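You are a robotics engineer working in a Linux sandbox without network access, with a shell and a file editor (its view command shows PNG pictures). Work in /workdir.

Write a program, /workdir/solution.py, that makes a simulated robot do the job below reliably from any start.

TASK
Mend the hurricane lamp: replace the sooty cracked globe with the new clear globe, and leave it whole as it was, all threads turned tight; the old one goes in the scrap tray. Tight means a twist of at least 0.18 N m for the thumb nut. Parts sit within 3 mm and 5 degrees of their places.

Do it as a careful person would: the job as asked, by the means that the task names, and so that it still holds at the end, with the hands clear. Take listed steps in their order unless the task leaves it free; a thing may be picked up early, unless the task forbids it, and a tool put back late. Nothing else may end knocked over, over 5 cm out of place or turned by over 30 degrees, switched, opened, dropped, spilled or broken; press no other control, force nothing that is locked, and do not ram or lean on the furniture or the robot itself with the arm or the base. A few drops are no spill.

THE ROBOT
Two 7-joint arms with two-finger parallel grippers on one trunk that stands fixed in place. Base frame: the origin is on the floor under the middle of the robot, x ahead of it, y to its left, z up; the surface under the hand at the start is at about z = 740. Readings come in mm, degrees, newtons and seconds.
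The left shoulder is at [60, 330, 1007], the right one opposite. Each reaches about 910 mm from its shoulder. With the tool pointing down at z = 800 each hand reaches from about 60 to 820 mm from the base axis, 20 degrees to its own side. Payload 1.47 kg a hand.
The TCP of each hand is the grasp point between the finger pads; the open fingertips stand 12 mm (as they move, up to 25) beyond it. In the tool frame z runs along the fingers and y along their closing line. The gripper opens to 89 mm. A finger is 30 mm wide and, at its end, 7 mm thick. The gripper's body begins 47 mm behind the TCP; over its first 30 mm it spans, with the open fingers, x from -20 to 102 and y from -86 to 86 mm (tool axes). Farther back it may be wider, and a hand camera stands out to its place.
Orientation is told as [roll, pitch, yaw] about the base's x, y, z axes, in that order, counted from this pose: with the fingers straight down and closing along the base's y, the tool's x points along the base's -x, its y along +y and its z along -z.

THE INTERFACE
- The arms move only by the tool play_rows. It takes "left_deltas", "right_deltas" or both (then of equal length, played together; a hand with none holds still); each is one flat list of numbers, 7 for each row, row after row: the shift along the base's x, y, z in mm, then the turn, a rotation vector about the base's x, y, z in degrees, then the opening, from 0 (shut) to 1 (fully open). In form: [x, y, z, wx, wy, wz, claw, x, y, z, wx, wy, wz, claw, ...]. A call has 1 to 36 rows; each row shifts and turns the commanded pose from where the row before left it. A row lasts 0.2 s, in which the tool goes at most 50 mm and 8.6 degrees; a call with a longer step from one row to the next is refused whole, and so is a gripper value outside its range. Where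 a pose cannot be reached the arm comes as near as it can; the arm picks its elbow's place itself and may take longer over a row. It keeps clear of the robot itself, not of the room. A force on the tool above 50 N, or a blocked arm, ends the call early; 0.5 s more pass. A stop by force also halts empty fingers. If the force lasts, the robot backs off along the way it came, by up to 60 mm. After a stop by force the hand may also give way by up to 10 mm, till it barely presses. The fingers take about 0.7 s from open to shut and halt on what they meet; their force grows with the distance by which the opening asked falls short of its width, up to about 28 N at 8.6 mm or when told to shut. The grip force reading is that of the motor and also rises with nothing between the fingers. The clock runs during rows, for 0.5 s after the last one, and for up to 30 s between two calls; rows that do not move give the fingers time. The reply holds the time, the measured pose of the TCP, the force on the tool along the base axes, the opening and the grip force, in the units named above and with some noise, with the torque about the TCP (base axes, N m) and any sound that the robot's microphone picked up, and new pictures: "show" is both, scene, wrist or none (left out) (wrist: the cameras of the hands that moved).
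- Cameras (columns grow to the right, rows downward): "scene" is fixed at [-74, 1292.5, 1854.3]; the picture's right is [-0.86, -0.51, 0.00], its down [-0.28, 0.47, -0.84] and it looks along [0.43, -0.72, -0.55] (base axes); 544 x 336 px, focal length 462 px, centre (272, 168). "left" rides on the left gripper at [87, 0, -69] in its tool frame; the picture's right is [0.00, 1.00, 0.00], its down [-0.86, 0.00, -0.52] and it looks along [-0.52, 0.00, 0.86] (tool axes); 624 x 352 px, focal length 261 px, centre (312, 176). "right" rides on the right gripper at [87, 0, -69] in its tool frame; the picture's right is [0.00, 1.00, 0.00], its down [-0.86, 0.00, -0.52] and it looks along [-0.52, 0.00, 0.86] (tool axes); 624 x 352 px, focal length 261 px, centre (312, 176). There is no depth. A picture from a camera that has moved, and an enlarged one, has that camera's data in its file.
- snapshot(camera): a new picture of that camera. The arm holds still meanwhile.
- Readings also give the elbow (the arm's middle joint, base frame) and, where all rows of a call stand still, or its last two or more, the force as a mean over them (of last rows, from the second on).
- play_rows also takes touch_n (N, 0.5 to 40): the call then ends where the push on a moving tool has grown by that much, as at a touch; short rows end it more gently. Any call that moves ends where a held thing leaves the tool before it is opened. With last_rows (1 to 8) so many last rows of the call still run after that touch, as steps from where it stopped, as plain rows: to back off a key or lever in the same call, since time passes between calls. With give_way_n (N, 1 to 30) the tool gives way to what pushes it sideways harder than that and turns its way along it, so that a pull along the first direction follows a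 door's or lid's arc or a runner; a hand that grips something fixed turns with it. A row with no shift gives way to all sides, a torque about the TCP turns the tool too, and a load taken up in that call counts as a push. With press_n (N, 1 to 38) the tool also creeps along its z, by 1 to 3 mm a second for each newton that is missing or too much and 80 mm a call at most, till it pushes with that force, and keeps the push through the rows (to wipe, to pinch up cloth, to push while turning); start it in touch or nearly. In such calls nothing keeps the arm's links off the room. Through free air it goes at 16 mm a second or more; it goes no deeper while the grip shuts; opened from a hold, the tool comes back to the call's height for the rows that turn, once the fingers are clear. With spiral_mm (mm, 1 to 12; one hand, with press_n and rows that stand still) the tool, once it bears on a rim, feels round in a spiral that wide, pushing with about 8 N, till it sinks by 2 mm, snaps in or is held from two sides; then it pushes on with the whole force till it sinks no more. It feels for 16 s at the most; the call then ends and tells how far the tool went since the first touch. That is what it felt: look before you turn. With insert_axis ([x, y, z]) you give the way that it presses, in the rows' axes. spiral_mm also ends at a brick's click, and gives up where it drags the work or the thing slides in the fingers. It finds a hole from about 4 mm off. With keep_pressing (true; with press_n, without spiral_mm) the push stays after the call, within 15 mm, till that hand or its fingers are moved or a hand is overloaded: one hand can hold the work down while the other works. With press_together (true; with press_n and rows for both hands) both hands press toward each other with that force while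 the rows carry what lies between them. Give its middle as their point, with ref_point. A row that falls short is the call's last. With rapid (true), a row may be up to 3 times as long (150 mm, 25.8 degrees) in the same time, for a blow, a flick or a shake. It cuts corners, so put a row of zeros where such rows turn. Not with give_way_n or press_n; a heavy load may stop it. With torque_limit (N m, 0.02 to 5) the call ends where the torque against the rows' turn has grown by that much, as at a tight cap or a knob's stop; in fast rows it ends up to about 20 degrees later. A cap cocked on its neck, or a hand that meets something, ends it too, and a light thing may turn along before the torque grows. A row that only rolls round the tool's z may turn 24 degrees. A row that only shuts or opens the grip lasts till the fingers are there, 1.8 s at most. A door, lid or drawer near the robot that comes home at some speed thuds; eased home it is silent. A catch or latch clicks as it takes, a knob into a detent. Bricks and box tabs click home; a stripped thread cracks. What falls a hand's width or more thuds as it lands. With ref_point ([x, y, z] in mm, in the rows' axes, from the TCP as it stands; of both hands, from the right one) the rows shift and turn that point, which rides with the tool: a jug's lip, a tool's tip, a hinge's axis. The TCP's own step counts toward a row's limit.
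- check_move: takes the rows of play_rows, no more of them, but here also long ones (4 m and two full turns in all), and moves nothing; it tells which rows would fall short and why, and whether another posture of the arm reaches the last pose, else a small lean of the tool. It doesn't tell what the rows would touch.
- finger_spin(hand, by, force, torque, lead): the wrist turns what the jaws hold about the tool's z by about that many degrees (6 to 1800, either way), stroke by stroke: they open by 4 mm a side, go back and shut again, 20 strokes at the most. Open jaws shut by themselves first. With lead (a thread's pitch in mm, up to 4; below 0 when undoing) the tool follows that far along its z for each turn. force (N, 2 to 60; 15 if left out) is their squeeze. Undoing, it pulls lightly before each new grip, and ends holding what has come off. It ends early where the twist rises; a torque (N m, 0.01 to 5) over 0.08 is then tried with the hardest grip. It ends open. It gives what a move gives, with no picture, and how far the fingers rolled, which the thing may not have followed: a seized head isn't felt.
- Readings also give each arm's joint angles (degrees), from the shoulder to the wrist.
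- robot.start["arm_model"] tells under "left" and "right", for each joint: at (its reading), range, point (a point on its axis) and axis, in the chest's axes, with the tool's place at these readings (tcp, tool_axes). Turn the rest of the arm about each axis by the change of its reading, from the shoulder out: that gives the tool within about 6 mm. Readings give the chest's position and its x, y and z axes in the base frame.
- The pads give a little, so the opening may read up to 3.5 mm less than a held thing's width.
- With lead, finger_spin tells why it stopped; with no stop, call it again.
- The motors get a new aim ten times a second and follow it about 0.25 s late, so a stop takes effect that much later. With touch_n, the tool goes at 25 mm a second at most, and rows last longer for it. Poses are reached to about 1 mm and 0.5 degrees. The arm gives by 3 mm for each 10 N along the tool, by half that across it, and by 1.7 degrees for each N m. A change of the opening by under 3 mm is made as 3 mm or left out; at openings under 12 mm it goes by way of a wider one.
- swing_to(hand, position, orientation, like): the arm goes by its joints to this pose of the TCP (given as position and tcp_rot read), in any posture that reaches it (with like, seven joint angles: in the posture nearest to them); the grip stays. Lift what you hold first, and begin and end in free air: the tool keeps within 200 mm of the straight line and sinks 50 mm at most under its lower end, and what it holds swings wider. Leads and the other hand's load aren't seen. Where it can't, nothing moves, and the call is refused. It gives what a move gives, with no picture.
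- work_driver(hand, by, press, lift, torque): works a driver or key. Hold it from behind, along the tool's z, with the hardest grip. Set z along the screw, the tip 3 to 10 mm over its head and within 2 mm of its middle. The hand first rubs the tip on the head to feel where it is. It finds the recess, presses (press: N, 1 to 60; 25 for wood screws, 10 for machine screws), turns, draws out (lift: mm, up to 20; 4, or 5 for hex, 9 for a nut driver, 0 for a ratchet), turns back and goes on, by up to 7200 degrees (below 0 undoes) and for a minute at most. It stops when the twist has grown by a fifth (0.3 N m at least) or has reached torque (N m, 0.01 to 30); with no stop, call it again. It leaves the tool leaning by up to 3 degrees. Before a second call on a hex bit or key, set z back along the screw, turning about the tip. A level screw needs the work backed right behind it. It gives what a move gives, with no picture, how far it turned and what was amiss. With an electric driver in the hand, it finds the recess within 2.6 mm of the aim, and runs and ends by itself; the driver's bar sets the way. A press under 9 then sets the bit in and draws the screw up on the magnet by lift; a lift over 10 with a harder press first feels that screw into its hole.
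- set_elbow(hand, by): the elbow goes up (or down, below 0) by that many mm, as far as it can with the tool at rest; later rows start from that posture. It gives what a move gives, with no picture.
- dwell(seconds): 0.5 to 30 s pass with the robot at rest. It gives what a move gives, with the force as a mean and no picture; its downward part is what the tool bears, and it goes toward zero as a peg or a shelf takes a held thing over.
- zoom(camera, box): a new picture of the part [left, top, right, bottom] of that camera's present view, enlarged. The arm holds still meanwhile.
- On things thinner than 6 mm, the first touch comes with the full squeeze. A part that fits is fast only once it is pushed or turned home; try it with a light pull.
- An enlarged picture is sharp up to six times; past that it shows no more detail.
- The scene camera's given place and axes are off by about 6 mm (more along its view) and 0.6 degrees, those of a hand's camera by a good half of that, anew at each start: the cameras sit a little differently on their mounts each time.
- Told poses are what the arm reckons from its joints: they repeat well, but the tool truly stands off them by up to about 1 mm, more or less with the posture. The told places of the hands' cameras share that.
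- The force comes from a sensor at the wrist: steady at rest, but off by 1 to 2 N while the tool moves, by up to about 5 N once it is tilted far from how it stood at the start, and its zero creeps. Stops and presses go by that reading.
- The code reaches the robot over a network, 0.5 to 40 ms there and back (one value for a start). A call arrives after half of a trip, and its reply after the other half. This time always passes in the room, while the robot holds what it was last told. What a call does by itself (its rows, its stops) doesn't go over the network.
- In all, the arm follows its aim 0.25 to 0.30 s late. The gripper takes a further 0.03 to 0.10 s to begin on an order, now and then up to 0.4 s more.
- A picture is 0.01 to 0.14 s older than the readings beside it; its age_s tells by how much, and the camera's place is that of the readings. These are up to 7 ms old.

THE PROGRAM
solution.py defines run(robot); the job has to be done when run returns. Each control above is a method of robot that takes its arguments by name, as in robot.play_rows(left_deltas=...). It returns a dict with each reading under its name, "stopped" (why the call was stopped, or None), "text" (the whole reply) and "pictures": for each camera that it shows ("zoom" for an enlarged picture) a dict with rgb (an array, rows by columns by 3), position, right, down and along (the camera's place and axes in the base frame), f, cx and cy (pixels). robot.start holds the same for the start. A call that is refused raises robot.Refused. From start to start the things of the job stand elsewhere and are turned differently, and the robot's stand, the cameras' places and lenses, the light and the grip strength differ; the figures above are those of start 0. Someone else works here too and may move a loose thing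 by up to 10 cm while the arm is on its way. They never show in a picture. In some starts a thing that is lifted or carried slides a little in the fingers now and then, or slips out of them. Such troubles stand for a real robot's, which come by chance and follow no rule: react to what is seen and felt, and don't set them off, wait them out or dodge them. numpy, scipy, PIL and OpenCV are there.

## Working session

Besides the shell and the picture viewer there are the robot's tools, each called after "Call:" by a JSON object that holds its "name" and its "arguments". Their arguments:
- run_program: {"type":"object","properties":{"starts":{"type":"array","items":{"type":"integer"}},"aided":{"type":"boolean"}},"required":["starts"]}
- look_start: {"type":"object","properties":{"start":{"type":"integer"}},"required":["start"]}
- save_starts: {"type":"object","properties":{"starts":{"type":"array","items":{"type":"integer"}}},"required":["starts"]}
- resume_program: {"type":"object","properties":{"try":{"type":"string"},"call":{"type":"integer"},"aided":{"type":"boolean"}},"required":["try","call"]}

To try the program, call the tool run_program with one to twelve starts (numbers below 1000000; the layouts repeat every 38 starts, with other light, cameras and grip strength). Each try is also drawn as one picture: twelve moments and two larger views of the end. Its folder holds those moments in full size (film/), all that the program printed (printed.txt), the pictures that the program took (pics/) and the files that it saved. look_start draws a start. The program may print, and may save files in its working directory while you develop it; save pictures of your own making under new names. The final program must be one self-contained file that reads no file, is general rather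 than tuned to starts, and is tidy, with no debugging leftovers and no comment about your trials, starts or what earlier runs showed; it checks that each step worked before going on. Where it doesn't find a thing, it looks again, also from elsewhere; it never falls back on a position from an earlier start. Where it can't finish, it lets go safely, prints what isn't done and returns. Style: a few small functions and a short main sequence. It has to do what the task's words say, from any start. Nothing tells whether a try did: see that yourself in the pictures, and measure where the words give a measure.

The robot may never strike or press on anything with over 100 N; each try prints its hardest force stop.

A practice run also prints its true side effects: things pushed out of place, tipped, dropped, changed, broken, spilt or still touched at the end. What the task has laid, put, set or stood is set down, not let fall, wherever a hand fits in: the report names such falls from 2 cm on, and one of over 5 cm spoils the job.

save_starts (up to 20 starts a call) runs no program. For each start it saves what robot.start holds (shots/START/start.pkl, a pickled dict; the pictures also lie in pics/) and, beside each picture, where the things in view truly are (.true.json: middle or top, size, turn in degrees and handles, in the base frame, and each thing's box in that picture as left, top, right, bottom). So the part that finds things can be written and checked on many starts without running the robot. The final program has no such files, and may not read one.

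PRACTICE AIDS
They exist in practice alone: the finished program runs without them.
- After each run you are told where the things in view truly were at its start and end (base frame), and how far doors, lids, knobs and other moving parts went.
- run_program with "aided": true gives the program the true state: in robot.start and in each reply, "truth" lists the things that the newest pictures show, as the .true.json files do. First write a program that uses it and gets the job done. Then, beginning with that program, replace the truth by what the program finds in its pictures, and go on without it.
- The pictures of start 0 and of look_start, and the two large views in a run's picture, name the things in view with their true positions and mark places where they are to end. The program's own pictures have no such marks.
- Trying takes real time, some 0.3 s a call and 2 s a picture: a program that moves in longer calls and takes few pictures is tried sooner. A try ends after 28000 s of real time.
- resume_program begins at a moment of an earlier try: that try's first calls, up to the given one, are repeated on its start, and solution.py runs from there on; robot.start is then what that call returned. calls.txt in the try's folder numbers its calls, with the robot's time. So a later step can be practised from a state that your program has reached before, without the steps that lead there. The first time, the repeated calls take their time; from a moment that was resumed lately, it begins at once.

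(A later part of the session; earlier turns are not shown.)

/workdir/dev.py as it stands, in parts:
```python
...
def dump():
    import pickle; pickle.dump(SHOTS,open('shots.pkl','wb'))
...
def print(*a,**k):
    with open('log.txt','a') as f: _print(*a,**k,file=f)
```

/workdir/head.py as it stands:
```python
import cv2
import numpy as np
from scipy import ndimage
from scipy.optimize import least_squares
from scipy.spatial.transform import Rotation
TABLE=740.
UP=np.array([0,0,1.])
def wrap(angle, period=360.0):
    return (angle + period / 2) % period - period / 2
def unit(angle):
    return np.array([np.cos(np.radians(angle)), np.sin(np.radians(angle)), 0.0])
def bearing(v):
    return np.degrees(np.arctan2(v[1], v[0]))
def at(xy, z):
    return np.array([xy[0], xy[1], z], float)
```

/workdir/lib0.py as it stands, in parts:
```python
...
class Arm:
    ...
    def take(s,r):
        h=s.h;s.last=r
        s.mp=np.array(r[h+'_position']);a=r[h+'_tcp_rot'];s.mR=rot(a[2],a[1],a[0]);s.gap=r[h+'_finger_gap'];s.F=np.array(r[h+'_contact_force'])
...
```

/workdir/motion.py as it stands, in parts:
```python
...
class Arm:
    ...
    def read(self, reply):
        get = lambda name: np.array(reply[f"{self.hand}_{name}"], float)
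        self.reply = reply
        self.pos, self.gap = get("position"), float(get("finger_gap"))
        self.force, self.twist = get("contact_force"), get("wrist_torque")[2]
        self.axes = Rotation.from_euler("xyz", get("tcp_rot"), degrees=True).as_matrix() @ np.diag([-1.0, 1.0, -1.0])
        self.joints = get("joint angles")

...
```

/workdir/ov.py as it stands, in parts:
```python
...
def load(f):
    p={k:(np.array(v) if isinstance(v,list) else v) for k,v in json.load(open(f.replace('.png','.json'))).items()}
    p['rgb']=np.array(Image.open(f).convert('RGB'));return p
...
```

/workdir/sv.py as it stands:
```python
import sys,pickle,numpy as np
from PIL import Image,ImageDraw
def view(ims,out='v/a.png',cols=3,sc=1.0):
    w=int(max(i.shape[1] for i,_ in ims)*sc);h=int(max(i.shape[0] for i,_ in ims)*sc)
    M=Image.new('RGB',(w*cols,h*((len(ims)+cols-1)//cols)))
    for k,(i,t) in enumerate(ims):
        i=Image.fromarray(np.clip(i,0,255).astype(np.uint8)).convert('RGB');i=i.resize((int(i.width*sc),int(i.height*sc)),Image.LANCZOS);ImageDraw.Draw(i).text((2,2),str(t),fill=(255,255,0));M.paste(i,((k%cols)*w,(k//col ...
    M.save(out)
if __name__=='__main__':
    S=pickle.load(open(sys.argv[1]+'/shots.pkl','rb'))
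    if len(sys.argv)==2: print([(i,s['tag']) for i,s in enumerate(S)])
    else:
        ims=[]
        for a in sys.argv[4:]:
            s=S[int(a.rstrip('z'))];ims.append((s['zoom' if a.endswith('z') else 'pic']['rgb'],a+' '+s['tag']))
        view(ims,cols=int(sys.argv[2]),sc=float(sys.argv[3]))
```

```bash
cd /workdir && cat > vis0.py <<'E'
from head import *
TABLE_COLOUR=np.array([100.,128.,126.])
def white_balance(picture):
    rgb = picture["rgb"].reshape(-1, 3).astype(float)
    green = (rgb[:, 1] > 1.08 * rgb[:, 0]) & (rgb[:, 1] > 0.92 * rgb[:, 2]) & (rgb[:, 1] > 50)
    return TABLE_COLOUR / np.median(rgb[green], axis=0)
def ramp(v,lo,hi): return np.clip((v-lo)/(hi-lo),0,1).astype(np.float32)
class View:
    def __init__(self, picture, gain, mount=np.zeros(6)):
        self.told = picture["position"], np.column_stack([picture["right"], picture["down"], picture["along"]])
        self.remount(mount)
        self.f, self.middle = picture["f"], np.array([picture["cx"], picture["cy"]]) - 0.5
        raw = picture["rgb"].astype(np.float32)
        self.rgb=raw * gain
        r, g, b = np.moveaxis(raw * gain.astype(np.float32), 2, 0)
        self.light = (r + g + b) / 3
        self.brass = ramp(raw[..., :2].min(2) - raw[..., 2], 5, 45)
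        self.gold = self.brass * ramp(r, 90, 170)
        self.blue = ramp(b-g,18,42)
        self.bare = ramp(np.minimum((g-r)/(g+10),0.22-(b-g)/(g+10)),0.08,0.13)
    def remount(self, mount):
        position, frame = self.told
        self.origin = position + frame @ mount[:3]
        self.frame = frame @ Rotation.from_rotvec(mount[3:], degrees=True).as_matrix()
    def pixel(self, points):
        local = (points - self.origin) @ self.frame
        return self.middle + self.f * local[..., :2] / np.maximum(local[..., 2:], 1)
    def on_level(self, pixel, z):
        ray = self.frame @ [*(pixel - self.middle) / self.f, 1]
        return self.origin + ray * (z - self.origin[2]) / ray[2]
    def sample(self, layer, points, blank=0):
        uv = self.pixel(points).astype(np.float32)
        return cv2.remap(getattr(self, layer), uv, None, cv2.INTER_LINEAR, borderValue=blank)
def grid(centre, half, cell):
    s = np.arange(-round(half/cell), round(half/cell) + 1) * cell
    return np.stack(np.meshgrid(s, s, [0], indexing="ij"), -1)[:, :, 0] + centre
def rings(bands, cell):
    r = np.linalg.norm(grid(0, max(b[1] for b in bands) + cell, cell), axis=2)
    masks = [(np.clip(np.minimum(r - inner, outer - r) / cell + 0.5, 0, 1), weight) for inner, outer, weight in bands]
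    return sum(weight * mask / mask.sum() for mask, weight in masks)
def best(points, score):
    index = np.unravel_index(np.argmax(score), score.shape)
    return points[index], float(score[index])
def disc_score(view, layer, points, bands):
    cell = points[1, 0, 0] - points[0, 0, 0]
    return cv2.filter2D(view.sample(layer, points), -1, rings(bands, cell), borderType=cv2.BORDER_CONSTANT)
def fit_circle(view, layer, centre, radius, ridge=False, span=2.5):
    ways = np.array([unit(a) for a in range(0, 360, 4)])
    for _ in range(2):
        radii = radius + np.arange(-span - 2, span + 2, 0.1)
        profile = view.sample(layer, centre + ways[:, None] * radii[:, None])
        strength = -ndimage.gaussian_filter1d(profile, 8 if ridge else 3, axis=1, order=2 if ridge else 1)[:, 20:-20]
        found = radii[20:-20][strength.argmax(1)]
        peak = strength.max(1)
        use = peak > 0.25 * np.percentile(peak, 75)
        model = np.column_stack([ways[:, :2], np.ones(len(ways))])
        fit = least_squares(lambda p: (model @ p - found)[use], [0, 0, np.median(found)], loss="cauchy", f_scale=0.2).x
        centre = centre + [fit[0], fit[1], 0]
        share = np.mean(use & (np.abs(model @ fit - found) < 0.5))
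    return centre, fit[2], share
NUT=[(5,11.5,1),(14.5,18,-1)]
E
cat > t.py <<'E'
from vis0 import *
import pickle,sys,glob
from sv import view
runs=sorted(glob.glob('runs/012_*'))
M={}
for run in runs:
    S=pickle.load(open(f'{run}/shots.pkl','rb'));g=white_balance(S[0]['pic'])
    C=[s for s in S if s['tag']=='calib'];V=[];U=[]
    for s in C:
        n=min([np.array(t['centre'],float) for t in s['truth'] if t['name']=='thumb nut'],key=lambda c:np.linalg.norm(c[:2]-s['pos'][:2]))
        v=View(s['zoom'],g);P=grid(at(n,925),40,0.5);c,sc=best(P,disc_score(v,'gold',P,NUT));c,r,sh=fit_circle(v,'gold',c,12.3)
        V.append(v);U.append(v.pixel(c));print(np.round(c-n,1)[:2],round(sc,2),round(r,2),round(sh,2),end=' | ')
    def res(p):
        o=[]
        for v,u in zip(V,U):
            v.remount(p[:6]);o+=list((v.on_level(u,925)-at(p[6:],925))[:2]/0.15)
        return np.r_[o,p[:3]/3,p[3:6]/0.35]
    f=least_squares(res,np.r_[np.zeros(6),n[:2]]);M[run]=f.x[:6]
    print('\n',run,f.x[:6].round(2),'nut err',(f.x[6:]-n[:2]).round(2),'res',(f.fun[:10]*0.15).round(2),'sd',np.sqrt(np.diag(np.linalg.inv(f.jac.T@f.jac))).round(2))
pickle.dump(M,open('mounts.pkl','wb'))
E
python t.py
```

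```text
[ 2.5 -1.7] 1.0 13.11 0.8 | [-0.5  1.9] 0.97 13.14 0.94 | [0.4 0.4] 1.0 13.38 0.81 | [ 0.6 -1.5] 1.0 13.46 0.94 | [-0.5 -0.2] 1.0 13.5 0.8 | 
 runs/012_start16 [-0.38  0.43  6.75 -0.39 -0.14 -0.06] nut err [ 0.3  -0.47] res [ 0.05  0.06  0.05  0.09 -0.13  0.03 -0.1  -0.14  0.13 -0.04] sd [0.58 0.87 1.34 0.3  0.21 0.3  0.07 0.07]
[ 1.7 -2.2] 1.0 12.39 0.9 | [-0.3  1.9] 1.0 12.52 0.93 | [-0.9  2.3] 1.0 12.4 0.87 | [ 2.5 -1.9] 1.0 12.38 0.87 | [-3.1 -1.2] 1.0 12.35 0.9 | 
 runs/012_start17 [-0.1   2.15 -2.07  0.03 -0.3  -0.17] nut err [-0.04 -0.53] res [ 0.01 -0.    0.07  0.01  0.15  0.02 -0.08  0.14 -0.15 -0.16] sd [0.6  0.89 1.42 0.3  0.21 0.3  0.07 0.07]
[-0.2  0.5] 1.0 13.01 0.77 | [ 0.  -1.5] 0.97 13.03 0.94 | [ 0.7 -1.9] 1.0 13.26 0.82 | [-0.7  0.5] 1.0 13.26 0.88 | [ 1.5 -0.9] 1.0 13.21 0.83 | 
 runs/012_start2 [ 0.66 -0.77  1.32 -0.05  0.07  0.04] nut err [ 0.3  -0.56] res [-0.06  0.07 -0.02  0.09  0.29  0.01 -0.07  0.08 -0.14 -0.25] sd [0.61 0.9  1.33 0.3  0.21 0.3  0.07 0.07]
[1.4 0.2] 1.0 12.6 0.91 | [-1.   0.3] 0.99 12.67 1.0 | [-1.1  0.9] 1.0 12.53 0.99 | [ 2.1 -0.5] 1.0 12.64 0.98 | [-0.8 -1.4] 1.0 12.64 0.9 | 
 runs/012_start34 [-0.05  1.32 -1.45  0.07  0.21  0.14] nut err [ 0.3  -0.26] res [-0.15  0.06 -0.1   0.1  -0.08  0.08  0.08 -0.22  0.25 -0.02] sd [0.6  0.89 1.4  0.3  0.21 0.3  0.07 0.07]
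[0.2 0.1] 1.0 12.52 0.82 | [0.5 0.1] 1.0 12.56 0.82 | [0.4 0.4] 1.0 12.57 0.86 | [ 0.5 -0.1] 1.0 12.58 0.81 | [0.3 0.1] 1.0 12.57 0.82 | 
 runs/012_start37 [-0.33  0.16 -0.84  0.07  0.07  0.05] nut err [0.38 0.11] res [-0.03  0.04  0.    0.02 -0.01  0.12 -0.06 -0.08  0.1  -0.1 ] sd [0.6  0.9  1.38 0.3  0.21 0.3  0.07 0.07]
[-2.7 -3.5] 1.0 13.29 0.8 | [ 4.7 -1.8] 0.99 13.18 0.84 | [ 7.3 -4.5] 1.0 13.7 0.81 | [-4.5 -3.6] 1.0 13.49 0.89 | [3.5 3.4] 1.0 13.46 0.77 | 
 runs/012_start5 [-3.23 -2.53  8.24  0.13  0.22  0.19] nut err [ 0.87 -1.63] res [-0.27  0.31 -0.09  0.39  0.58 -0.63  0.31  0.06 -0.53 -0.12] sd [0.59 0.88 1.24 0.3  0.21 0.3  0.07 0.07]
[ 4.7 -1.4] 1.0 12.46 0.8 | [-1.4  3.5] 1.0 12.45 0.86 | [-1.3  4. ] 1.0 12.39 0.82 | [ 5.2 -1.5] 0.93 12.38 0.82 | [-3.4 -1.7] 1.0 12.37 0.76 | 
 runs/012_start7 [ 0.06  3.45 -0.43 -0.08  0.06  0.04] nut err [0.89 0.  ] res [-0.07 -0.05 -0.1  -0.01  0.16  0.08  0.01  0.08 -0.   -0.1 ] sd [0.6  0.87 1.43 0.3  0.21 0.3  0.07 0.07]
[ 0.8 -1.9] 1.0 12.36 0.88 | [1.3 2. ] 1.0 12.45 0.97 | [0.9 2.6] 1.0 12.25 0.82 | [ 1.6 -2.2] 0.98 12.31 0.91 | [-1.9  0.8] 1.0 12.29 0.86 | 
 runs/012_start9 [-2.56  0.93 -2.37  0.13  0.14  0.15] nut err [0.37 0.06] res [-0.08  0.06 -0.03  0.04  0.1   0.11 -0.03 -0.05  0.03 -0.16] sd [0.61 0.9  1.4  0.3  0.21 0.3  0.07 0.07]
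```

```bash
cd /workdir && cat > t.py <<'E'
from vis0 import *
import pickle,sys,glob
from sv import view
runs=sorted(glob.glob('runs/012_*'))
M={}
for run in runs:
    S=pickle.load(open(f'{run}/shots.pkl','rb'));g=white_balance(S[0]['pic'])
    N=sorted({tuple(t['centre']) for s in S[:7] for t in s['truth'] if t['name']=='thumb nut'});N=[np.array(n,float) for n in N]
    O=[]
    for s in S[:8]:
        for key in ['pic','zoom']:
            if key not in s: continue
            v=View(s[key],g)
            for k,n in enumerate(N):
                P=grid(at(n,925),40,0.5);sc=disc_score(v,'gold',P,NUT);c,sc=best(P,sc)
                if sc<0.8 or np.linalg.norm((c-n)[:2])>18: continue
                c,r,sh=fit_circle(v,'gold',c,12.6);u=v.pixel(c)
                if sh>0.7: O.append((v,k,u,r*1.0,key,s['tag']))
    for name,free in [('6',[0,0,0]),('f',[1,0,0]),('f,k',[1,1,0]),('f,k,z',[1,1,1])]:
        def res(p):
            o=[]
            for v,k,u,r,key,tag in O:
                v.remount(p[:6]);x=(u-v.middle)/v.f;x=x*(1+p[9]*free[0]+p[10]*free[1]*(x@x));z=925+p[11]*free[2]
                X=v.on_level(v.middle+v.f*x,z);sg=(0.15 if key=='zoom' else 0.0015*np.linalg.norm(X-v.origin)+0.1)
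                o+=list((X-at(p[6:8],z)-68*(2*k-1)*unit(p[8]))[:2]/sg)
            return np.r_[o,p[:3]/4,p[3:6]/0.35,p[9]/0.03,p[10]/0.05,p[11]/3]
        f=least_squares(res,np.r_[np.zeros(6),(N[0]+N[1])[:2]/2,bearing(N[1]-N[0]),0,0,0])
        print(run[9:],len(O),name,f.x[:6].round(2),'err',(f.x[6:8]-(N[0]+N[1])[:2]/2).round(2),f.x[9:].round(4),'rms',np.sqrt(np.mean(f.fun[:-9]**2)).round(2))
E
python t.py
```

```text
start16 18 6 [-0.09  0.41  6.69 -0.39 -0.25  0.21] err [ 0.46 -0.42] [0. 0. 0.] rms 0.5
start16 18 f [-0.12  0.46  7.34 -0.38 -0.24  0.18] err [ 0.5  -0.39] [0.0036 0.     0.    ] rms 0.45
start16 18 f,k [-0.11  0.45  7.27 -0.38 -0.24  0.18] err [ 0.5  -0.39] [ 0.0035 -0.0006  0.    ] rms 0.45
start16 18 f,k,z [-0.12  0.21  7.46 -0.4  -0.24  0.17] err [ 0.52 -0.39] [ 0.003  -0.001  -0.3625] rms 0.44
start17 19 6 [-0.04  1.94 -3.7  -0.01 -0.31  0.  ] err [ 0.09 -0.6 ] [0. 0. 0.] rms 0.64
start17 19 f [-0.18  1.62 -2.82 -0.13 -0.26 -0.04] err [ 0.04 -0.56] [0.0069 0.     0.    ] rms 0.59
start17 19 f,k [-0.26  1.81 -2.49 -0.08 -0.24 -0.07] err [ 0.01 -0.53] [0.0048 0.0046 0.    ] rms 0.57
start17 19 f,k,z [-0.24  0.55 -1.46 -0.19 -0.24 -0.09] err [ 0.01 -0.53] [ 0.0038  0.0026 -1.7811] rms 0.53
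start2 18 6 [ 1.01  0.13  2.95  0.27 -0.09  0.14] err [ 0.5  -0.16] [0. 0. 0.] rms 0.94
start2 18 f [ 1.07  0.1   2.33  0.26 -0.11  0.15] err [ 0.48 -0.17] [-0.003  0.     0.   ] rms 0.93
start2 18 f,k [ 1.06  0.15  2.44  0.27 -0.11  0.14] err [ 0.49 -0.17] [-0.0038  0.0032  0.    ] rms 0.93
start2 18 f,k,z [ 1.07  0.22  2.39  0.28 -0.11  0.14] err [ 0.48 -0.17] [-0.0036  0.0032  0.1028] rms 0.93
start34 19 6 [-10.58 -21.68 -70.25  -4.68   2.52  -3.26] err [2.17 2.48] [0. 0. 0.] rms 45.94
start34 19 f [ -82.26 -112.86 -444.79  -10.74    6.93   -7.61] err [6.08 7.19] [-0.6367  0.      0.    ] rms 28.4
start34 19 f,k [ -87.29  -97.41 -449.6    -9.28    7.54   -6.95] err [6.33 7.26] [-0.6552  0.0653  0.    ] rms 28.14
start34 19 f,k,z [ -65.42 -229.4  -285.03  -13.59    5.66   -4.88] err [6.63 7.14] [-6.297000e-01  2.570000e-02 -1.674679e+02] rms 24.23
start37 19 6 [-0.25 -0.31 -1.93 -0.08  0.04  0.01] err [-0.   -0.12] [0. 0. 0.] rms 0.49
start37 19 f [-0.43 -0.46 -1.18 -0.13  0.11 -0.01] err [ 0.04 -0.11] [0.0049 0.     0.    ] rms 0.46
start37 19 f,k [-0.39 -0.56 -1.24 -0.17  0.09  0.01] err [ 0.02 -0.11] [ 0.0059 -0.0014  0.    ] rms 0.46
start37 19 f,k,z [-0.39 -0.92 -0.94 -0.2   0.09 -0.  ] err [ 0.05 -0.11] [ 0.0056 -0.0018 -0.5087] rms 0.45
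start5 18 6 [-3.01 -4.23  4.81 -0.4   0.08 -0.07] err [ 0.67 -1.48] [0. 0. 0.] rms 1.74
start5 18 f [-3.08 -4.16  6.35 -0.4   0.1  -0.14] err [ 0.73 -1.37] [0.0077 0.     0.    ] rms 1.69
start5 18 f,k [-3.15 -3.85  6.86 -0.32  0.14 -0.1 ] err [ 0.73 -1.39] [0.0026 0.018  0.    ] rms 1.61
start5 18 f,k,z [-3.15 -3.7   6.73 -0.31  0.14 -0.1 ] err [ 0.73 -1.39] [0.0029 0.0183 0.2261] rms 1.61
start7 18 6 [ 0.15  2.81 -1.2  -0.29  0.01  0.01] err [0.5  0.16] [0. 0. 0.] rms 0.57
start7 18 f [ 0.18  2.89 -0.81 -0.26  0.    0.03] err [0.47 0.16] [0.0022 0.     0.    ] rms 0.57
start7 18 f,k [ 0.17  2.87 -0.93 -0.27  0.01  0.03] err [0.47 0.16] [ 0.0019 -0.0008  0.    ] rms 0.57
start7 18 f,k,z [ 0.17  2.93 -0.97 -0.27  0.01  0.03] err [0.47 0.16] [ 0.002  -0.0006  0.0872] rms 0.57
start9 15 6 [-2.81  0.24 -3.57 -0.1   0.2  -0.12] err [ 0.29 -0.07] [0. 0. 0.] rms 0.48
start9 15 f [-3.04  0.27 -2.46 -0.1   0.29 -0.17] err [0.29 0.14] [0.006 0.    0.   ] rms 0.45
start9 15 f,k [-2.9   0.02 -2.02 -0.18  0.24 -0.09] err [ 0.3  -0.36] [ 0.0114 -0.0057  0.    ] rms 0.44
start9 15 f,k,z [-2.84  0.7  -2.13 -0.12  0.22 -0.05] err [ 0.3 -0.4] [ 0.0145 -0.007   0.9599] rms 0.43
```

```bash
cd /workdir && cat > p0.py <<'E'
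"""Mend the hurricane lamp: nuts and crown off, old globe into the tray, new globe in, crown and nuts back on.

Lengths are in mm and angles in degrees, in the base frame unless a name says otherwise.
"""
from itertools import product

import cv2
import numpy as np
from scipy import ndimage
from scipy.optimize import least_squares
from scipy.spatial.transform import Rotation

UP = np.array([0.0, 0.0, 1.0])
SHOULDER = {"left": np.array([60.0, 330.0, 1007.0]), "right": np.array([60.0, -330.0, 1007.0])}
FULL_GAP = 88.8

TABLE = 740.0
TABLE_COLOUR = np.array([100.0, 128.0, 126.0])
TRAY_FLOOR = TABLE + 4
GLOBE_SEAT = TABLE + 56
CROWN_SEAT = TABLE + 158
NUT_SEAT = TABLE + 171
STUD_TIP = TABLE + 182
POST_RADIUS = 68.0
GLOBE_HEIGHT = 110.0
NUT_HEIGHT = 14.0


class Setback(Exception):
    """A step did not work as meant."""


def wrap(angle, period=360.0):
    return (angle + period / 2) % period - period / 2


def unit(angle):
    return np.array([np.cos(np.radians(angle)), np.sin(np.radians(angle)), 0.0])


def bearing(v):
    return np.degrees(np.arctan2(v[1], v[0]))


def at(xy, z):
    return np.array([xy[0], xy[1], z], float)


def apart(a, b):
    """Distance as seen from above."""
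    return np.linalg.norm(np.asarray(a)[..., :2] - np.asarray(b)[..., :2], axis=-1)


def ramp(value, low, high):
    return np.clip((value - low) / (high - low), 0, 1).astype(np.float32)

E
cat > p1.py <<'E'

# ---------------------------------------------------------------- seeing

def white_balance(picture):
    """Gains that give the table its usual green."""
    rgb = picture["rgb"].reshape(-1, 3).astype(float)
    green = (rgb[:, 1] > 1.08 * rgb[:, 0]) & (rgb[:, 1] > 0.92 * rgb[:, 2]) & (rgb[:, 1] > 50)
    return TABLE_COLOUR / np.median(rgb[green], axis=0)


class View:
    """A picture, split into layers of colour, with its camera. `screens` are clouds of points that block the sight."""

    def __init__(self, picture, gain, mount, screens=()):
        self.told = picture["position"], np.column_stack([picture["right"], picture["down"], picture["along"]])
        self.f, self.middle = picture["f"], np.array([picture["cx"], picture["cy"]]) - 0.5
        self.remount(mount)
        raw = picture["rgb"].astype(np.float32)
        r, g, b = np.moveaxis(raw * gain.astype(np.float32), 2, 0)
        light = (r + g + b) / 3
        brass = ramp(raw[..., :2].min(2) - raw[..., 2], 5, 45)
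        blue = ramp(b - g, 18, 42)
        green = ramp((g - r) / (g + 10), 0.08, 0.13) * (1 - blue)
        seen = np.ones_like(light)
        for points in screens:
            cv2.fillConvexPoly(seen, cv2.convexHull(self.pixel(points).astype(np.int32)), 0)
        self.layers = {
            "seen": seen, "light": light, "brass": brass, "blue": blue,
            "gold": brass * ramp(r, 90, 170),
            "bare": green * ramp(light, 160, 145) * ramp(light, 50, 70),
            "white": ramp(light, 150, 175),
            "glass": green * ramp(light, 135, 150),
            "soot": (1 - green) * (1 - blue) * (1 - brass) * ramp(light, 135, 115),
        }

    def remount(self, mount):
        """Correct the told place of the camera by a shift and a turn along its own axes."""
        position, frame = self.told
        self.origin = position + frame @ mount[:3]
        self.frame = frame @ Rotation.from_rotvec(mount[3:], degrees=True).as_matrix()

    def pixel(self, points):
        local = (points - self.origin) @ self.frame
        return self.middle + self.f * local[..., :2] / np.maximum(local[..., 2:], 1)

    def on_level(self, pixel, z):
        ray = self.frame @ [*(pixel - self.middle) / self.f, 1]
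        return self.origin + ray * (z - self.origin[2]) / ray[2]

    def sample(self, layer, points):
        return cv2.remap(self.layers[layer], self.pixel(points).astype(np.float32), None, cv2.INTER_LINEAR)


def grid(centre, half, cell):
    steps = np.arange(-round(half / cell), round(half / cell) + 1) * cell
    return np.stack(np.meshgrid(steps, steps, [0], indexing="ij"), -1)[:, :, 0] + centre


def plan(views, layer, points):
    """What the views together show of a layer at these points; "ridge" stands for thin bright lines."""
    if layer == "ridge":
        cell = points[1, 0, 0] - points[0, 0, 0]
        maps = [view.sample("light", points) for view in views]
        maps = [ramp(ndimage.gaussian_filter(m, 0.8 / cell) - ndimage.gaussian_filter(m, 3.5 / cell), 0, 4) for m in maps]
    else:
        maps = [view.sample(layer, points) for view in views]
    seen = [view.sample("seen", points) for view in views]
    return (sum(m * s for m, s in zip(maps, seen)) + 0.003) / (sum(seen) + 0.01)


def ring(inner, outer):
    return lambda u, v: (inner <= np.hypot(u, v)) & (np.hypot(u, v) < outer)


def square(inner, outer):
    return lambda u, v: (inner <= np.maximum(abs(u), abs(v))) & (np.maximum(abs(u), abs(v)) < outer)


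def bars(along, across):
    """Four rectangles, mirrored about both axes."""
    return lambda u, v: (along[0] <= abs(u)) & (abs(u) < along[1]) & (across[0] <= abs(v)) & (abs(v) < across[1])


class Shape:
    """How a thing looks from above. Each part is (layer, height over its foot, outline, whether the layer is there)."""

    def __init__(self, size, cell, parts, yaws=(0,)):
        self.size, self.cell, self.parts, self.yaws = size, cell, parts, yaws

    def scores(self, views, centre, half):
        """The places round `centre`, how well the thing fits at each (0 to 1), and turned how."""
        points, local = grid(centre, half + self.size, self.cell), grid(0, self.size, self.cell)
        maps = [plan(views, layer, points + height * UP) for layer, height, _, _ in self.parts]
        scores = np.ones((len(self.yaws), *points.shape[:2]), np.float32)
        for score, yaw in zip(scores, self.yaws):
            for layer_map, (_, _, outline, there) in zip(maps, self.parts):
                mask = outline(local @ unit(yaw), local @ unit(yaw + 90))
                share = cv2.filter2D(layer_map, -1, mask / mask.sum())
                score *= share if there else 1 - share
        return points, scores.max(0) * (apart(points, centre) <= half), np.take(self.yaws, scores.argmax(0))

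    def find(self, views, centre, half):
        points, score, yaw = self.scores(views, centre, half)
        best = np.unravel_index(score.argmax(), score.shape)
        return points[best], float(yaw[best]), float(score[best])


TANK = Shape(90, 3, [("blue", 32, ring(44, 57), True), ("bare", 15, ring(72, 88), True)])
POSTS = Shape(74, 1.5, [("brass", 179, bars((66, 70), (0, 2)), True)], np.arange(0, 180, 1.5))
NUT = Shape(20, 1, [("gold", 14, ring(5, 11), True), ("gold", 14, ring(15, 19), False)])
CROWN = Shape(86, 2, [("blue", 13, bars((36, 80), (0, 10)), True), ("blue", 13, bars((45, 82), (13, 20)), False),
                      ("blue", 13, bars((82, 86), (0, 10)), False), ("blue", 47, ring(0, 21), True)], np.arange(0, 180, 3))
TRAY = Shape(120, 3, [("white", 4, square(0, 52), True), ("bare", 20, square(56, 68), False),
                      ("bare", 20, square(75, 84), True)], np.arange(0, 90, 5))
NEW_GLOBE = Shape(32, 1.25, [("ridge", 110, ring(24.5, 27), True), ("soot", 45, ring(0, 30), False)])
OLD_GLOBE = Shape(36, 1.25, [("ridge", 110, ring(24.5, 27), True), ("soot", 45, ring(0, 34), True), ("soot", 110, ring(0, 23), True)])
GALLERY = Shape(37, 1.25, [("ridge", 65, ring(31.5, 34.5), True)])


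def fit_circle(view, layer, centre, radius, edge=1):
    """Centre and radius of a level circle: a bright line (edge 0), or where the layer ends (1) or begins (-1)."""
    ways = np.array([unit(angle) for angle in range(0, 360, 4)])
    model = np.column_stack([ways[:, :2], np.ones(len(ways))])
    radii = radius + np.arange(-4.5, 4.5, 0.1)
    for _ in range(2):
        points = centre + ways[:, None] * radii[:, None]
        profile = view.sample(layer, points)
        slope = edge * ndimage.gaussian_filter1d(profile, 3, order=1) if edge else ndimage.gaussian_filter1d(profile, 9, order=2)
        strength = -slope[:, 20:-20] * view.sample("seen", points)[:, 20:-20]
        found, peak = radii[20:-20][strength.argmax(1)], strength.max(1)
        clear = peak > 0.25 * np.percentile(peak, 75)
        fit = least_squares(lambda p: clear * (model @ p - found), [0, 0, radius], loss="cauchy", f_scale=0.2).x
        centre = centre + at(fit, 0)
    if np.mean(clear & (abs(model @ fit - found) < 0.6)) < 0.5:
        raise Setback("an outline is not clear in the picture")
    return centre, fit[2]


def stud_tip(view, guess):
    """The top of the stud nearest to the guess: the end of its brass streak that points away from the camera."""
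    points = grid(at(guess, STUD_TIP), 30, 0.2)
    labels, count = ndimage.label(view.sample("brass", points) > 0.5)
    away = bearing(guess - view.origin)
    tips = []
    for label in range(1, count + 1):
        streak = points[labels == label]
        along, across = streak @ unit(away), streak @ unit(away + 90)
        head = across[along > along.max() - 5]
        if 4.5 < np.ptp(head) < 7.5 and len(head) > 300:
            tips.append(at((along.max() - 2.5) * unit(away) + head.mean() * unit(away + 90), STUD_TIP))
    tip = min(tips, key=lambda t: apart(t, guess), default=None)
    if tip is None or apart(tip, guess) > 8:
        raise Setback("a stud is not in sight")
    return tip

E
cat > off.py <<'E'
import pickle,glob,sys,time
exec(open('p0.py').read()+open('p1.py').read())
from sv import view
def tip_length(gap): return np.interp(gap, [0, 27, 53, 70, 89], [24.4, 25.1, 22.6, 19.0, 12.2])
def screens(s):
    g=s['gap'];t=tip_length(g)
    return [s['pos']+np.array([(x,side*(g/2+w),z) for x in (-16,16) for z,w in ((t+1,-2),(t+1,9),(-10,22),(-45,-2),(-45,45))])@s['axes'].T for side in (-1,1)]
M=pickle.load(open('mounts.pkl','rb'))
def load(run):
    S=pickle.load(open(f'{run}/shots.pkl','rb'));g=white_balance(S[0]['pic'])
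    for s in S:
        s['T']={}
        for t in s['truth'] or []: s['T'].setdefault(t['name'],[]).append((np.array(t.get('centre',t.get('top')),float),t['yaw']))
        s['right']=False
    def V(s,key='pic',cal=True): return View(s[key],g,M.get(run,np.zeros(6)) if cal else np.zeros(6),screens(s))
    return S,V
runs=sorted(glob.glob('runs/012_*'))
E
cat > t.py <<'E'
from off import *
ims=[]
for run in runs:
    S,V=load(run);vs=[V(S[0]),V(S[1])];T={**S[0]['T'],**S[1]['T']}
    o=[]
    for nm,sh in [('lamp tank',TANK),('scrap tray',TRAY),('clear globe',NEW_GLOBE)]:
        t0=time.time();P,sc,yw=sh.scores(vs,np.array([600,150,TABLE]),520);b=np.unravel_index(sc.argmax(),sc.shape)
        riv=(sc*(apart(P,P[b])>40));b2=np.unravel_index(riv.argmax(),sc.shape)
        o.append(f"{nm[:5]} err {(P[b]-T[nm][0][0])[:2].round()} sc {sc[b]:.2f} rival {riv.max():.2f} {P[b2][:2].round()} {time.time()-t0:.1f}s")
    print(run[9:],*o,sep=' | ')
    if run[-2:] in('t7','34','t2'):
        v=vs[0];L=v.layers
        ims+=[(S[0]['pic']['rgb']*(0.5+0.5*L['seen'][...,None]),''),(np.dstack([L['white'],L['bare'],L['soot']])*255,''),(np.dstack([L['gold'],L['glass'],L['blue']])*255,'')]
view(ims)
E
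python t.py
```

```text
start16 | lamp  err [ 2. -6.] sc 0.64 rival 0.31 [546. 219.] 0.1s | scrap err [-4.  2.] sc 0.65 rival 0.32 [759. -30.] 0.6s | clear err [ 1. -1.] sc 0.97 rival 0.69 [ 330. -218.] 0.4s
start17 | lamp  err [-5.  1.] sc 0.60 rival 0.27 [708. 171.] 0.1s | scrap err [ 5. 13.] sc 0.64 rival 0.30 [ 411. -135.] 0.6s | clear err [0. 0.] sc 0.95 rival 0.75 [801. 206.] 0.3s
start2 | lamp  err [-2. -3.] sc 0.63 rival 0.30 [585. 276.] 0.1s | scrap err [0. 2.] sc 0.76 rival 0.37 [513. -51.] 0.6s | clear err [ 1. -4.] sc 0.84 rival 0.71 [ 424. -218.] 0.3s
start34 | lamp  err [3. 3.] sc 0.66 rival 0.35 [381. 195.] 0.1s | scrap err [2. 4.] sc 0.74 rival 0.34 [819. 330.] 0.6s | clear err [1. 1.] sc 0.99 rival 0.68 [ 374. -230.] 0.3s
start37 | lamp  err [-4. -4.] sc 0.54 rival 0.34 [714. 405.] 0.1s | scrap err [-9. 12.] sc 0.63 rival 0.33 [777.   6.] 0.6s | clear err [ 1. -0.] sc 0.93 rival 0.73 [ 425. -222.] 0.4s
start5 | lamp  err [ 2. -6.] sc 0.60 rival 0.32 [651. 213.] 0.1s | scrap err [-13.   6.] sc 0.57 rival 0.30 [ 861. -132.] 0.6s | clear err [ 0. -2.] sc 0.78 rival 0.68 [ 329. -218.] 0.3s
start7 | lamp  err [4. 0.] sc 0.64 rival 0.25 [360. 123.] 0.1s | scrap err [-10.  11.] sc 0.61 rival 0.34 [831. 147.] 0.6s | clear err [2. 0.] sc 0.94 rival 0.72 [ 421. -220.] 0.3s
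start9 | lamp  err [-1. -6.] sc 0.49 rival 0.28 [711. 390.] 0.1s | scrap err [-3. -9.] sc 0.59 rival 0.32 [732. 216.] 0.6s | clear err [2. 0.] sc 0.92 rival 0.66 [812. 304.] 0.3s
```

View /workdir/v/a.png

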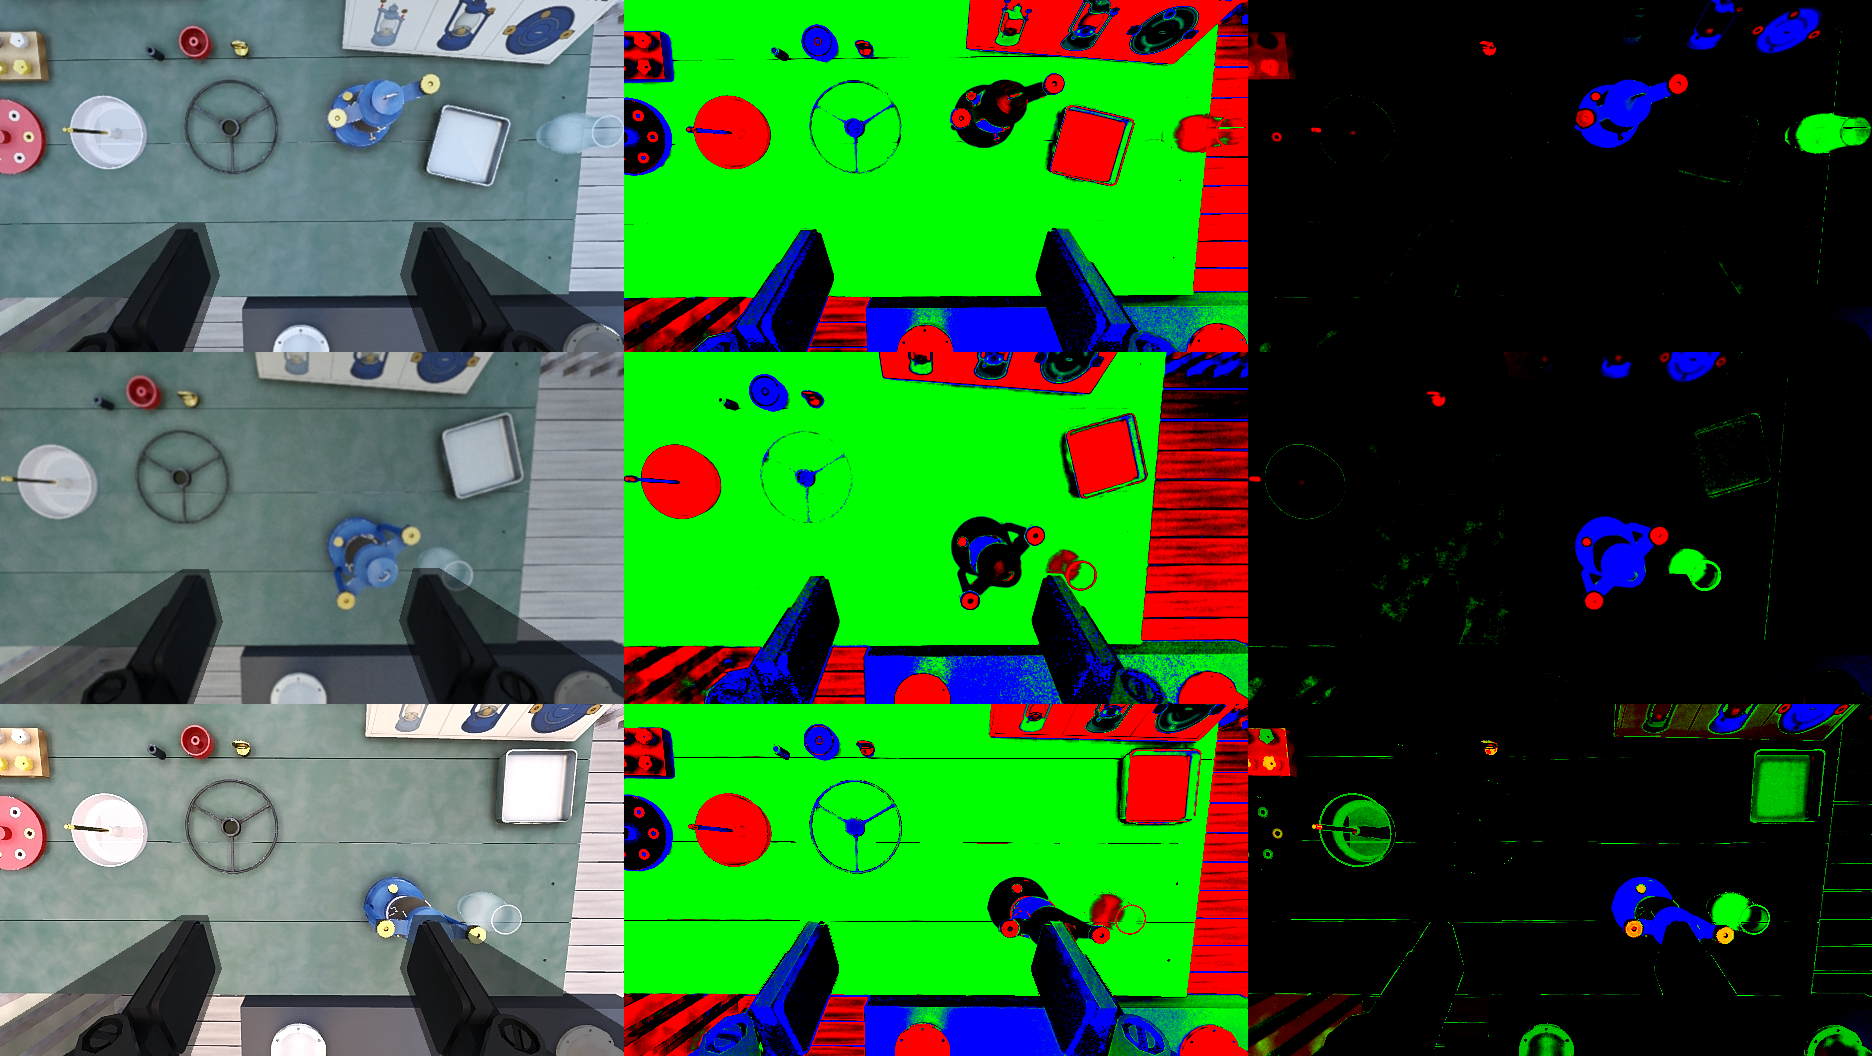

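```bash
cd /workdir && python - <<'E'
s=open('p1.py').read()
a=s.index('TRAY = Shape');b=s.index('def fit_circle')
s=s[:a]+'''TRAY = Shape(124, 3, [("white", 4, square(0, 58), True), ("bare", 20, square(76, 88), True)], np.arange(0, 90, 5))
RIM = Shape(32, 1.25, [("ridge", 110, ring(24.5, 27), True), ("ridge", 110, ring(29, 32), False)])
NEW_GLOBE = Shape(32, 1.25, RIM.parts + [("glass", 45, ring(0, 32), True)])
OLD_GLOBE = Shape(32, 1.25, RIM.parts[:1] + [("soot", 45, ring(0, 32), True), ("soot", 110, ring(0, 23), True)])
GALLERY = Shape(37, 1.25, [("ridge", 65, ring(31.5, 34.5), True)])


'''+s[b:]
open('p1.py','w').write(s)
E
cat > t.py <<'E'
from off import *
def test(vs,sh,centre,half,true):
    P,sc,yw=sh.scores(vs,centre,half);b=np.unravel_index(sc.argmax(),sc.shape)
    riv=(sc*(apart(P,P[b])>35))
    return P[b],yw[b],f"{apart(P[b],true):.0f} {sc[b]:.2f}/{riv.max():.2f}"
for run in runs:
    S,V=load(run);vs=[V(S[0]),V(S[1])];T={**S[0]['T'],**S[1]['T']}
    o=[test(vs,sh,np.array([600,150,TABLE]),520,T[nm][0][0])[2] for nm,sh in [('scrap tray',TRAY),('clear globe',NEW_GLOBE)]]
    for s in S:
        T.update(s['T']);tag=s['tag'];c=lambda n:T[n][0][0]
        try:
            if tag=='clear globe pre':
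                p,_,t=test([V(s)],NEW_GLOBE,at(c('clear globe'),TABLE),130,c('clear globe'));q,r=fit_circle(V(s,'zoom'),'light',at(p,850),25.8,0);o.append(f"new {t} {(q-c('clear globe'))[:2].round(1)} r{r:.2f}")
            if tag=='sooty cracked globe pre':
                n='sooty cracked globe';p,_,t=test([V(s)],OLD_GLOBE,at(c(n),796),130,c(n));o.append(f"old {t}");q,r=fit_circle(V(s,'zoom'),'light',at(p,906),25.8,0);o.append(f"{(q-c(n))[:2].round(1)} r{r:.2f}")
            if tag=='old in tray':
                n='sooty cracked globe';o.append('intray '+test([V(s)],OLD_GLOBE,at(c(n),744),130,c(n))[2]+' tray '+test([V(s)],TRAY,at(c('scrap tray'),740),130,c('scrap tray'))[2])
            if tag=='over tray': o.append('tray '+test([V(s)],TRAY,at(c('scrap tray'),740),130,c('scrap tray'))[2])
            if tag in('empty lamp','new over'):
                n='lamp tank';p,_,t=test([V(s)],GALLERY,at(c(n),TABLE),130,c(n));o.append(f"gal {t}");q,r=fit_circle(V(s),'light',at(p,805),33,0);o.append(f"{(q-c(n))[:2].round(1)} r{r:.2f}")
            if tag=='new in':
                n='clear globe';p,_,t=test([V(s)],RIM,at(c(n),796),15,c(n));o.append(f"in {t}");q,r=fit_circle(V(s,'zoom'),'light',at(p,906),25.8,0);o.append(f"{(q-c(n))[:2].round(1)} r{r:.2f}")
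            if tag=='crown table':
                n='lamp crown';p,y,t=test([V(s)],CROWN,at(c(n),740),130,c(n));o.append(f"crown {t} {wrap(y-T[n][0][1],180)}")
        except Setback as e: o.append('FAIL')
    print(run[9:],*o,sep=' | ')
E
python t.py
```

```text
start16 | 1 0.85/0.56 | 1 0.90/0.23 | crown 2 0.84/0.28 1.0 | old 4 0.62/0.14 | [-3.1  0.7] r25.17 | tray 17 0.39/0.27 | intray 4 0.40/0.15 tray 17 0.44/0.30 | new 1 0.54/0.09 [ 0.9 -0.8] r25.90 | gal 1 0.97/0.75 | [0.5 0.2] r32.38 | gal 0 0.94/0.53 | [ 0.7 -0.5] r32.70 | in 0 0.84/0.00 | [ 0.2 -0.3] r25.90
start17 | 4 0.90/0.55 | 1 0.68/0.16 | crown 2 0.86/0.30 1.0 | old 1 0.79/0.18 | [ 0.6 -0.9] r25.46 | tray 4 0.37/0.29 | intray 0 0.62/0.23 tray 3 0.39/0.29 | new 0 0.80/0.22 [ 0.5 -0.4] r25.68 | gal 0 0.73/0.67 | [0.  0.4] r32.55 | gal 1 0.94/0.56 | [-0.9  0.1] r32.32 | in 1 0.81/0.00 | [-0.6 -0.3] r25.75
start2 | 1 0.94/0.63 | 4 0.67/0.25 | crown 0 0.85/0.29 1.0 | old 0 0.69/0.18 | [ 0.9 -0.3] r25.89 | tray 4 0.39/0.30 | intray 0 0.53/0.22 tray 4 0.38/0.27 | new 2 0.72/0.14 [ 0.7 -0.5] r26.11 | gal 1 0.83/0.80 | [0.6 0.4] r32.41 | gal 0 0.97/0.52 | [ 0.1 -0.6] r33.00 | in 0 0.85/0.00 | [ 0.3 -0.1] r26.23
start34 | 4 0.92/0.57 | 1 0.88/0.17 | crown 0 0.88/0.28 0.0 | old 0 0.71/0.15 | [ 0.9 -0.6] r25.53 | tray 3 0.38/0.29 | intray 0 0.57/0.20 tray 3 0.40/0.30 | new 0 0.87/0.16 [-0.2  0.2] r25.83 | gal 1 0.98/0.69 | [0.3 0.3] r32.54 | gal 0 0.98/0.54 | [0.3 0.5] r32.57 | in 0 0.91/0.00 | [ 0.3 -0. ] r25.79
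start37 | 7 0.86/0.59 | 1 0.76/0.14 | crown 0 0.86/0.29 0.0 | old 0 0.60/0.07 | [0.  0.1] r25.53 | tray 3 0.80/0.56 | intray 52 0.03/0.03 tray 0 0.98/0.56 | new 1 0.77/0.15 [1.  0.5] r25.70 | gal 120 0.67/0.57 | [-115.7  -29.1] r32.01 | gal 1 0.92/0.54 | [-0.5  0.2] r32.64 | in 0 0.83/0.00 | [0.1 0.6] r25.80
start5 | 14 0.62/0.41 | 3 0.51/0.13 | crown 2 0.82/0.29 -1.0 | old 4 0.44/0.06 | [-3.2  2.4] r24.73 | tray 24 0.30/0.23 | intray 5 0.28/0.07 tray 12 0.45/0.35 | new 2 0.67/0.11 [ 0.3 -2.3] r25.20 | gal 3 0.91/0.70 | [-0.5 -2.9] r32.16 | gal 1 0.85/0.62 | [-0.2 -1.6] r32.05 | in 2 0.71/0.00 | [ 0.7 -1.5] r25.19
start7 | 13 0.74/0.47 | 2 0.77/0.21 | crown 0 0.82/0.29 1.0 | old 4 0.26/0.09 | [-0.5 -3.8] r26.19 | tray 0 0.33/0.26 | intray 28 0.05/0.03 tray 6 0.22/0.17 | new 2 0.64/0.10 [1.2 0.6] r25.73 | gal 115 0.70/0.66 | [-114.5   15.2] r31.93 | gal 0 0.93/0.56 | [-0.  -0.4] r32.43 | in 1 0.82/0.00 | [0.7 0.2] r25.79
start9 | 3 0.80/0.51 | 3 0.64/0.12 | crown 0 0.84/0.27 -1.0 | old 1 0.82/0.16 | [ 0.  -1.1] r25.36 | tray 9 0.41/0.29 | intray 1 0.70/0.21 tray 3 0.40/0.26 | FAIL | new 0 0.68/0.13 [ 0.6 -0.5] r25.53 | gal 2 0.97/0.63 | [-0.9 -0.4] r32.20 | gal 1 0.92/0.63 | [-0.6 -1.1] r32.28 | in 0 0.77/0.00 | [-0.5  0.1] r25.62
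```

```bash
cd /workdir && cat > t.py <<'E'
from off import *
ims=[]
for run in runs:
    S,V=load(run);T={};o=[]
    for s in S:
        T.update(s['T']);tag=s['tag']
        if tag in('stud','new in','crown on','lamp crown pre') and 'lamp tank' in s['T']:
            c,yaw=T['lamp tank'][0];tips=[]
            for key in ['zoom','pic']:
              if key not in s or (tag=='lamp crown pre' and key=='zoom') or (tag=='stud' and key=='pic'): continue
              v=V(s,key);tips=[]
              for sd in (-1,1):
                g=at(c+68*sd*unit(yaw),922)
                if tag=='stud' and apart(g,s['pos'])>30: continue
                if apart(c,s['pos'])>100: continue
                try: tips.append(stud_tip(v,g));o.append(f"{tag[:5]}{key[0]} {(tips[-1]-g)[:2].round(1)}")
                except Setback: o.append(tag[:5]+key[0]+' FAIL')
                if tag=='stud':
                    P=grid(g,12,0.1);im=np.dstack([cv2.remap(s[key]['rgb'][...,k],v.pixel(P).astype(np.float32),None,1) for k in range(3)]).copy()
                    if tips: q=(tips[-1]-P[0,0])/0.1;cv2.circle(im,(int(q[1]),int(q[0])),25,(255,0,0),1)
                    ims.append((im,run[9:]))
              if len(tips)==2: o.append(f"sep {apart(*tips):.1f}")
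    print(run[9:],*o,sep=' | ')
view(ims,cols=7)
E
python t.py
```

```text
start16 | lamp p [0.1 0.1] | lamp p [ 1.3 -0.6] | sep 137.2 | new iz FAIL | new iz [ 1.3 -0.2] | new ip FAIL | new ip [ 1.1 -0.4] | crownp [-0.1  0.1] | crownp [ 1.2 -0.4] | sep 137.0 | studz [ 0.7 -0.1] | studz [ 0.8 -0.5]
start17 | lamp p [ 0.  -1.3] | lamp p [ 0.1 -0.2] | sep 135.1 | new iz [-0.2 -1.2] | new iz FAIL | new ip [-0.2 -1.1] | new ip FAIL | crownp [-0.1 -1.4] | crownp [-0.  -0.3] | sep 135.1 | studz [ 0.1 -0.3]
start2 | lamp p [-0.8  0.1] | lamp p [ 1.5 -1.4] | sep 138.2 | new iz FAIL | new iz [ 1.7 -0.9] | new ip FAIL | new ip [ 1.5 -1. ] | crownp [-0.6  0.1] | crownp [ 1.6 -1.4] | sep 138.2 | studz [ 0.5 -0.2] | studz [ 0.5 -1. ]
start34 | lamp p [0.7 0.9] | lamp p [0.  0.1] | sep 136.1 | new iz [0.2 0.4] | new iz [ 0.  -0.1] | sep 136.2 | new ip [-0.1  0.7] | new ip [-0.1 -0.1] | sep 136.6 | crownp [1.2 0.2] | crownp [ 0.3 -0.4] | sep 135.8 | studz [0.3 0.3] | studz [ 0.5 -0.1]
start37 | lamp p [0.1 0.2] | lamp p [-0.3  1. ] | sep 135.1 | new iz FAIL | new iz [-0.3  0.4] | new ip FAIL | new ip [-0.4  0.3] | crownp FAIL | crownp FAIL | studz FAIL | studz [0.9 0.8]
start5 | lamp p [ 1.3 -1.7] | lamp p [-1.3 -1.1] | sep 133.5 | new iz [ 3. -2.] | new iz [-1.  -0.3] | sep 131.7 | new ip [ 2.9 -1.9] | new ip [-0.9 -0.2] | sep 131.9 | crownp [ 1.8 -2.1] | crownp [-1.2 -1.1] | sep 133.0 | studz [ 1.3 -2.6] | studz [-0.  -1.7]
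start7 | lamp p [ 1.4 -0.1] | lamp p [ 0.3 -0.1] | sep 136.0 | new iz FAIL | new iz [-0.1  0.5] | new ip FAIL | new ip [-0.3  0.5] | crownp [ 1.3 -0.5] | crownp [ 0.3 -0.1] | sep 135.7 | studz [-0.2 -0.2] | studz [ 1.4 -0.1]
start9 | lamp p [-0.9 -1.2] | lamp p [-0.3 -0. ] | sep 135.4 | new iz [-1.2 -1. ] | new iz [0.5 0. ] | sep 134.3 | new ip [-1.1 -1. ] | new ip [0.7 0. ] | sep 134.2 | crownp [-0.9 -1.1] | crownp [-0.1  0.1] | sep 135.2 | studz [ 0.2 -0.1] | studz [ 0.3 -0.4]
```

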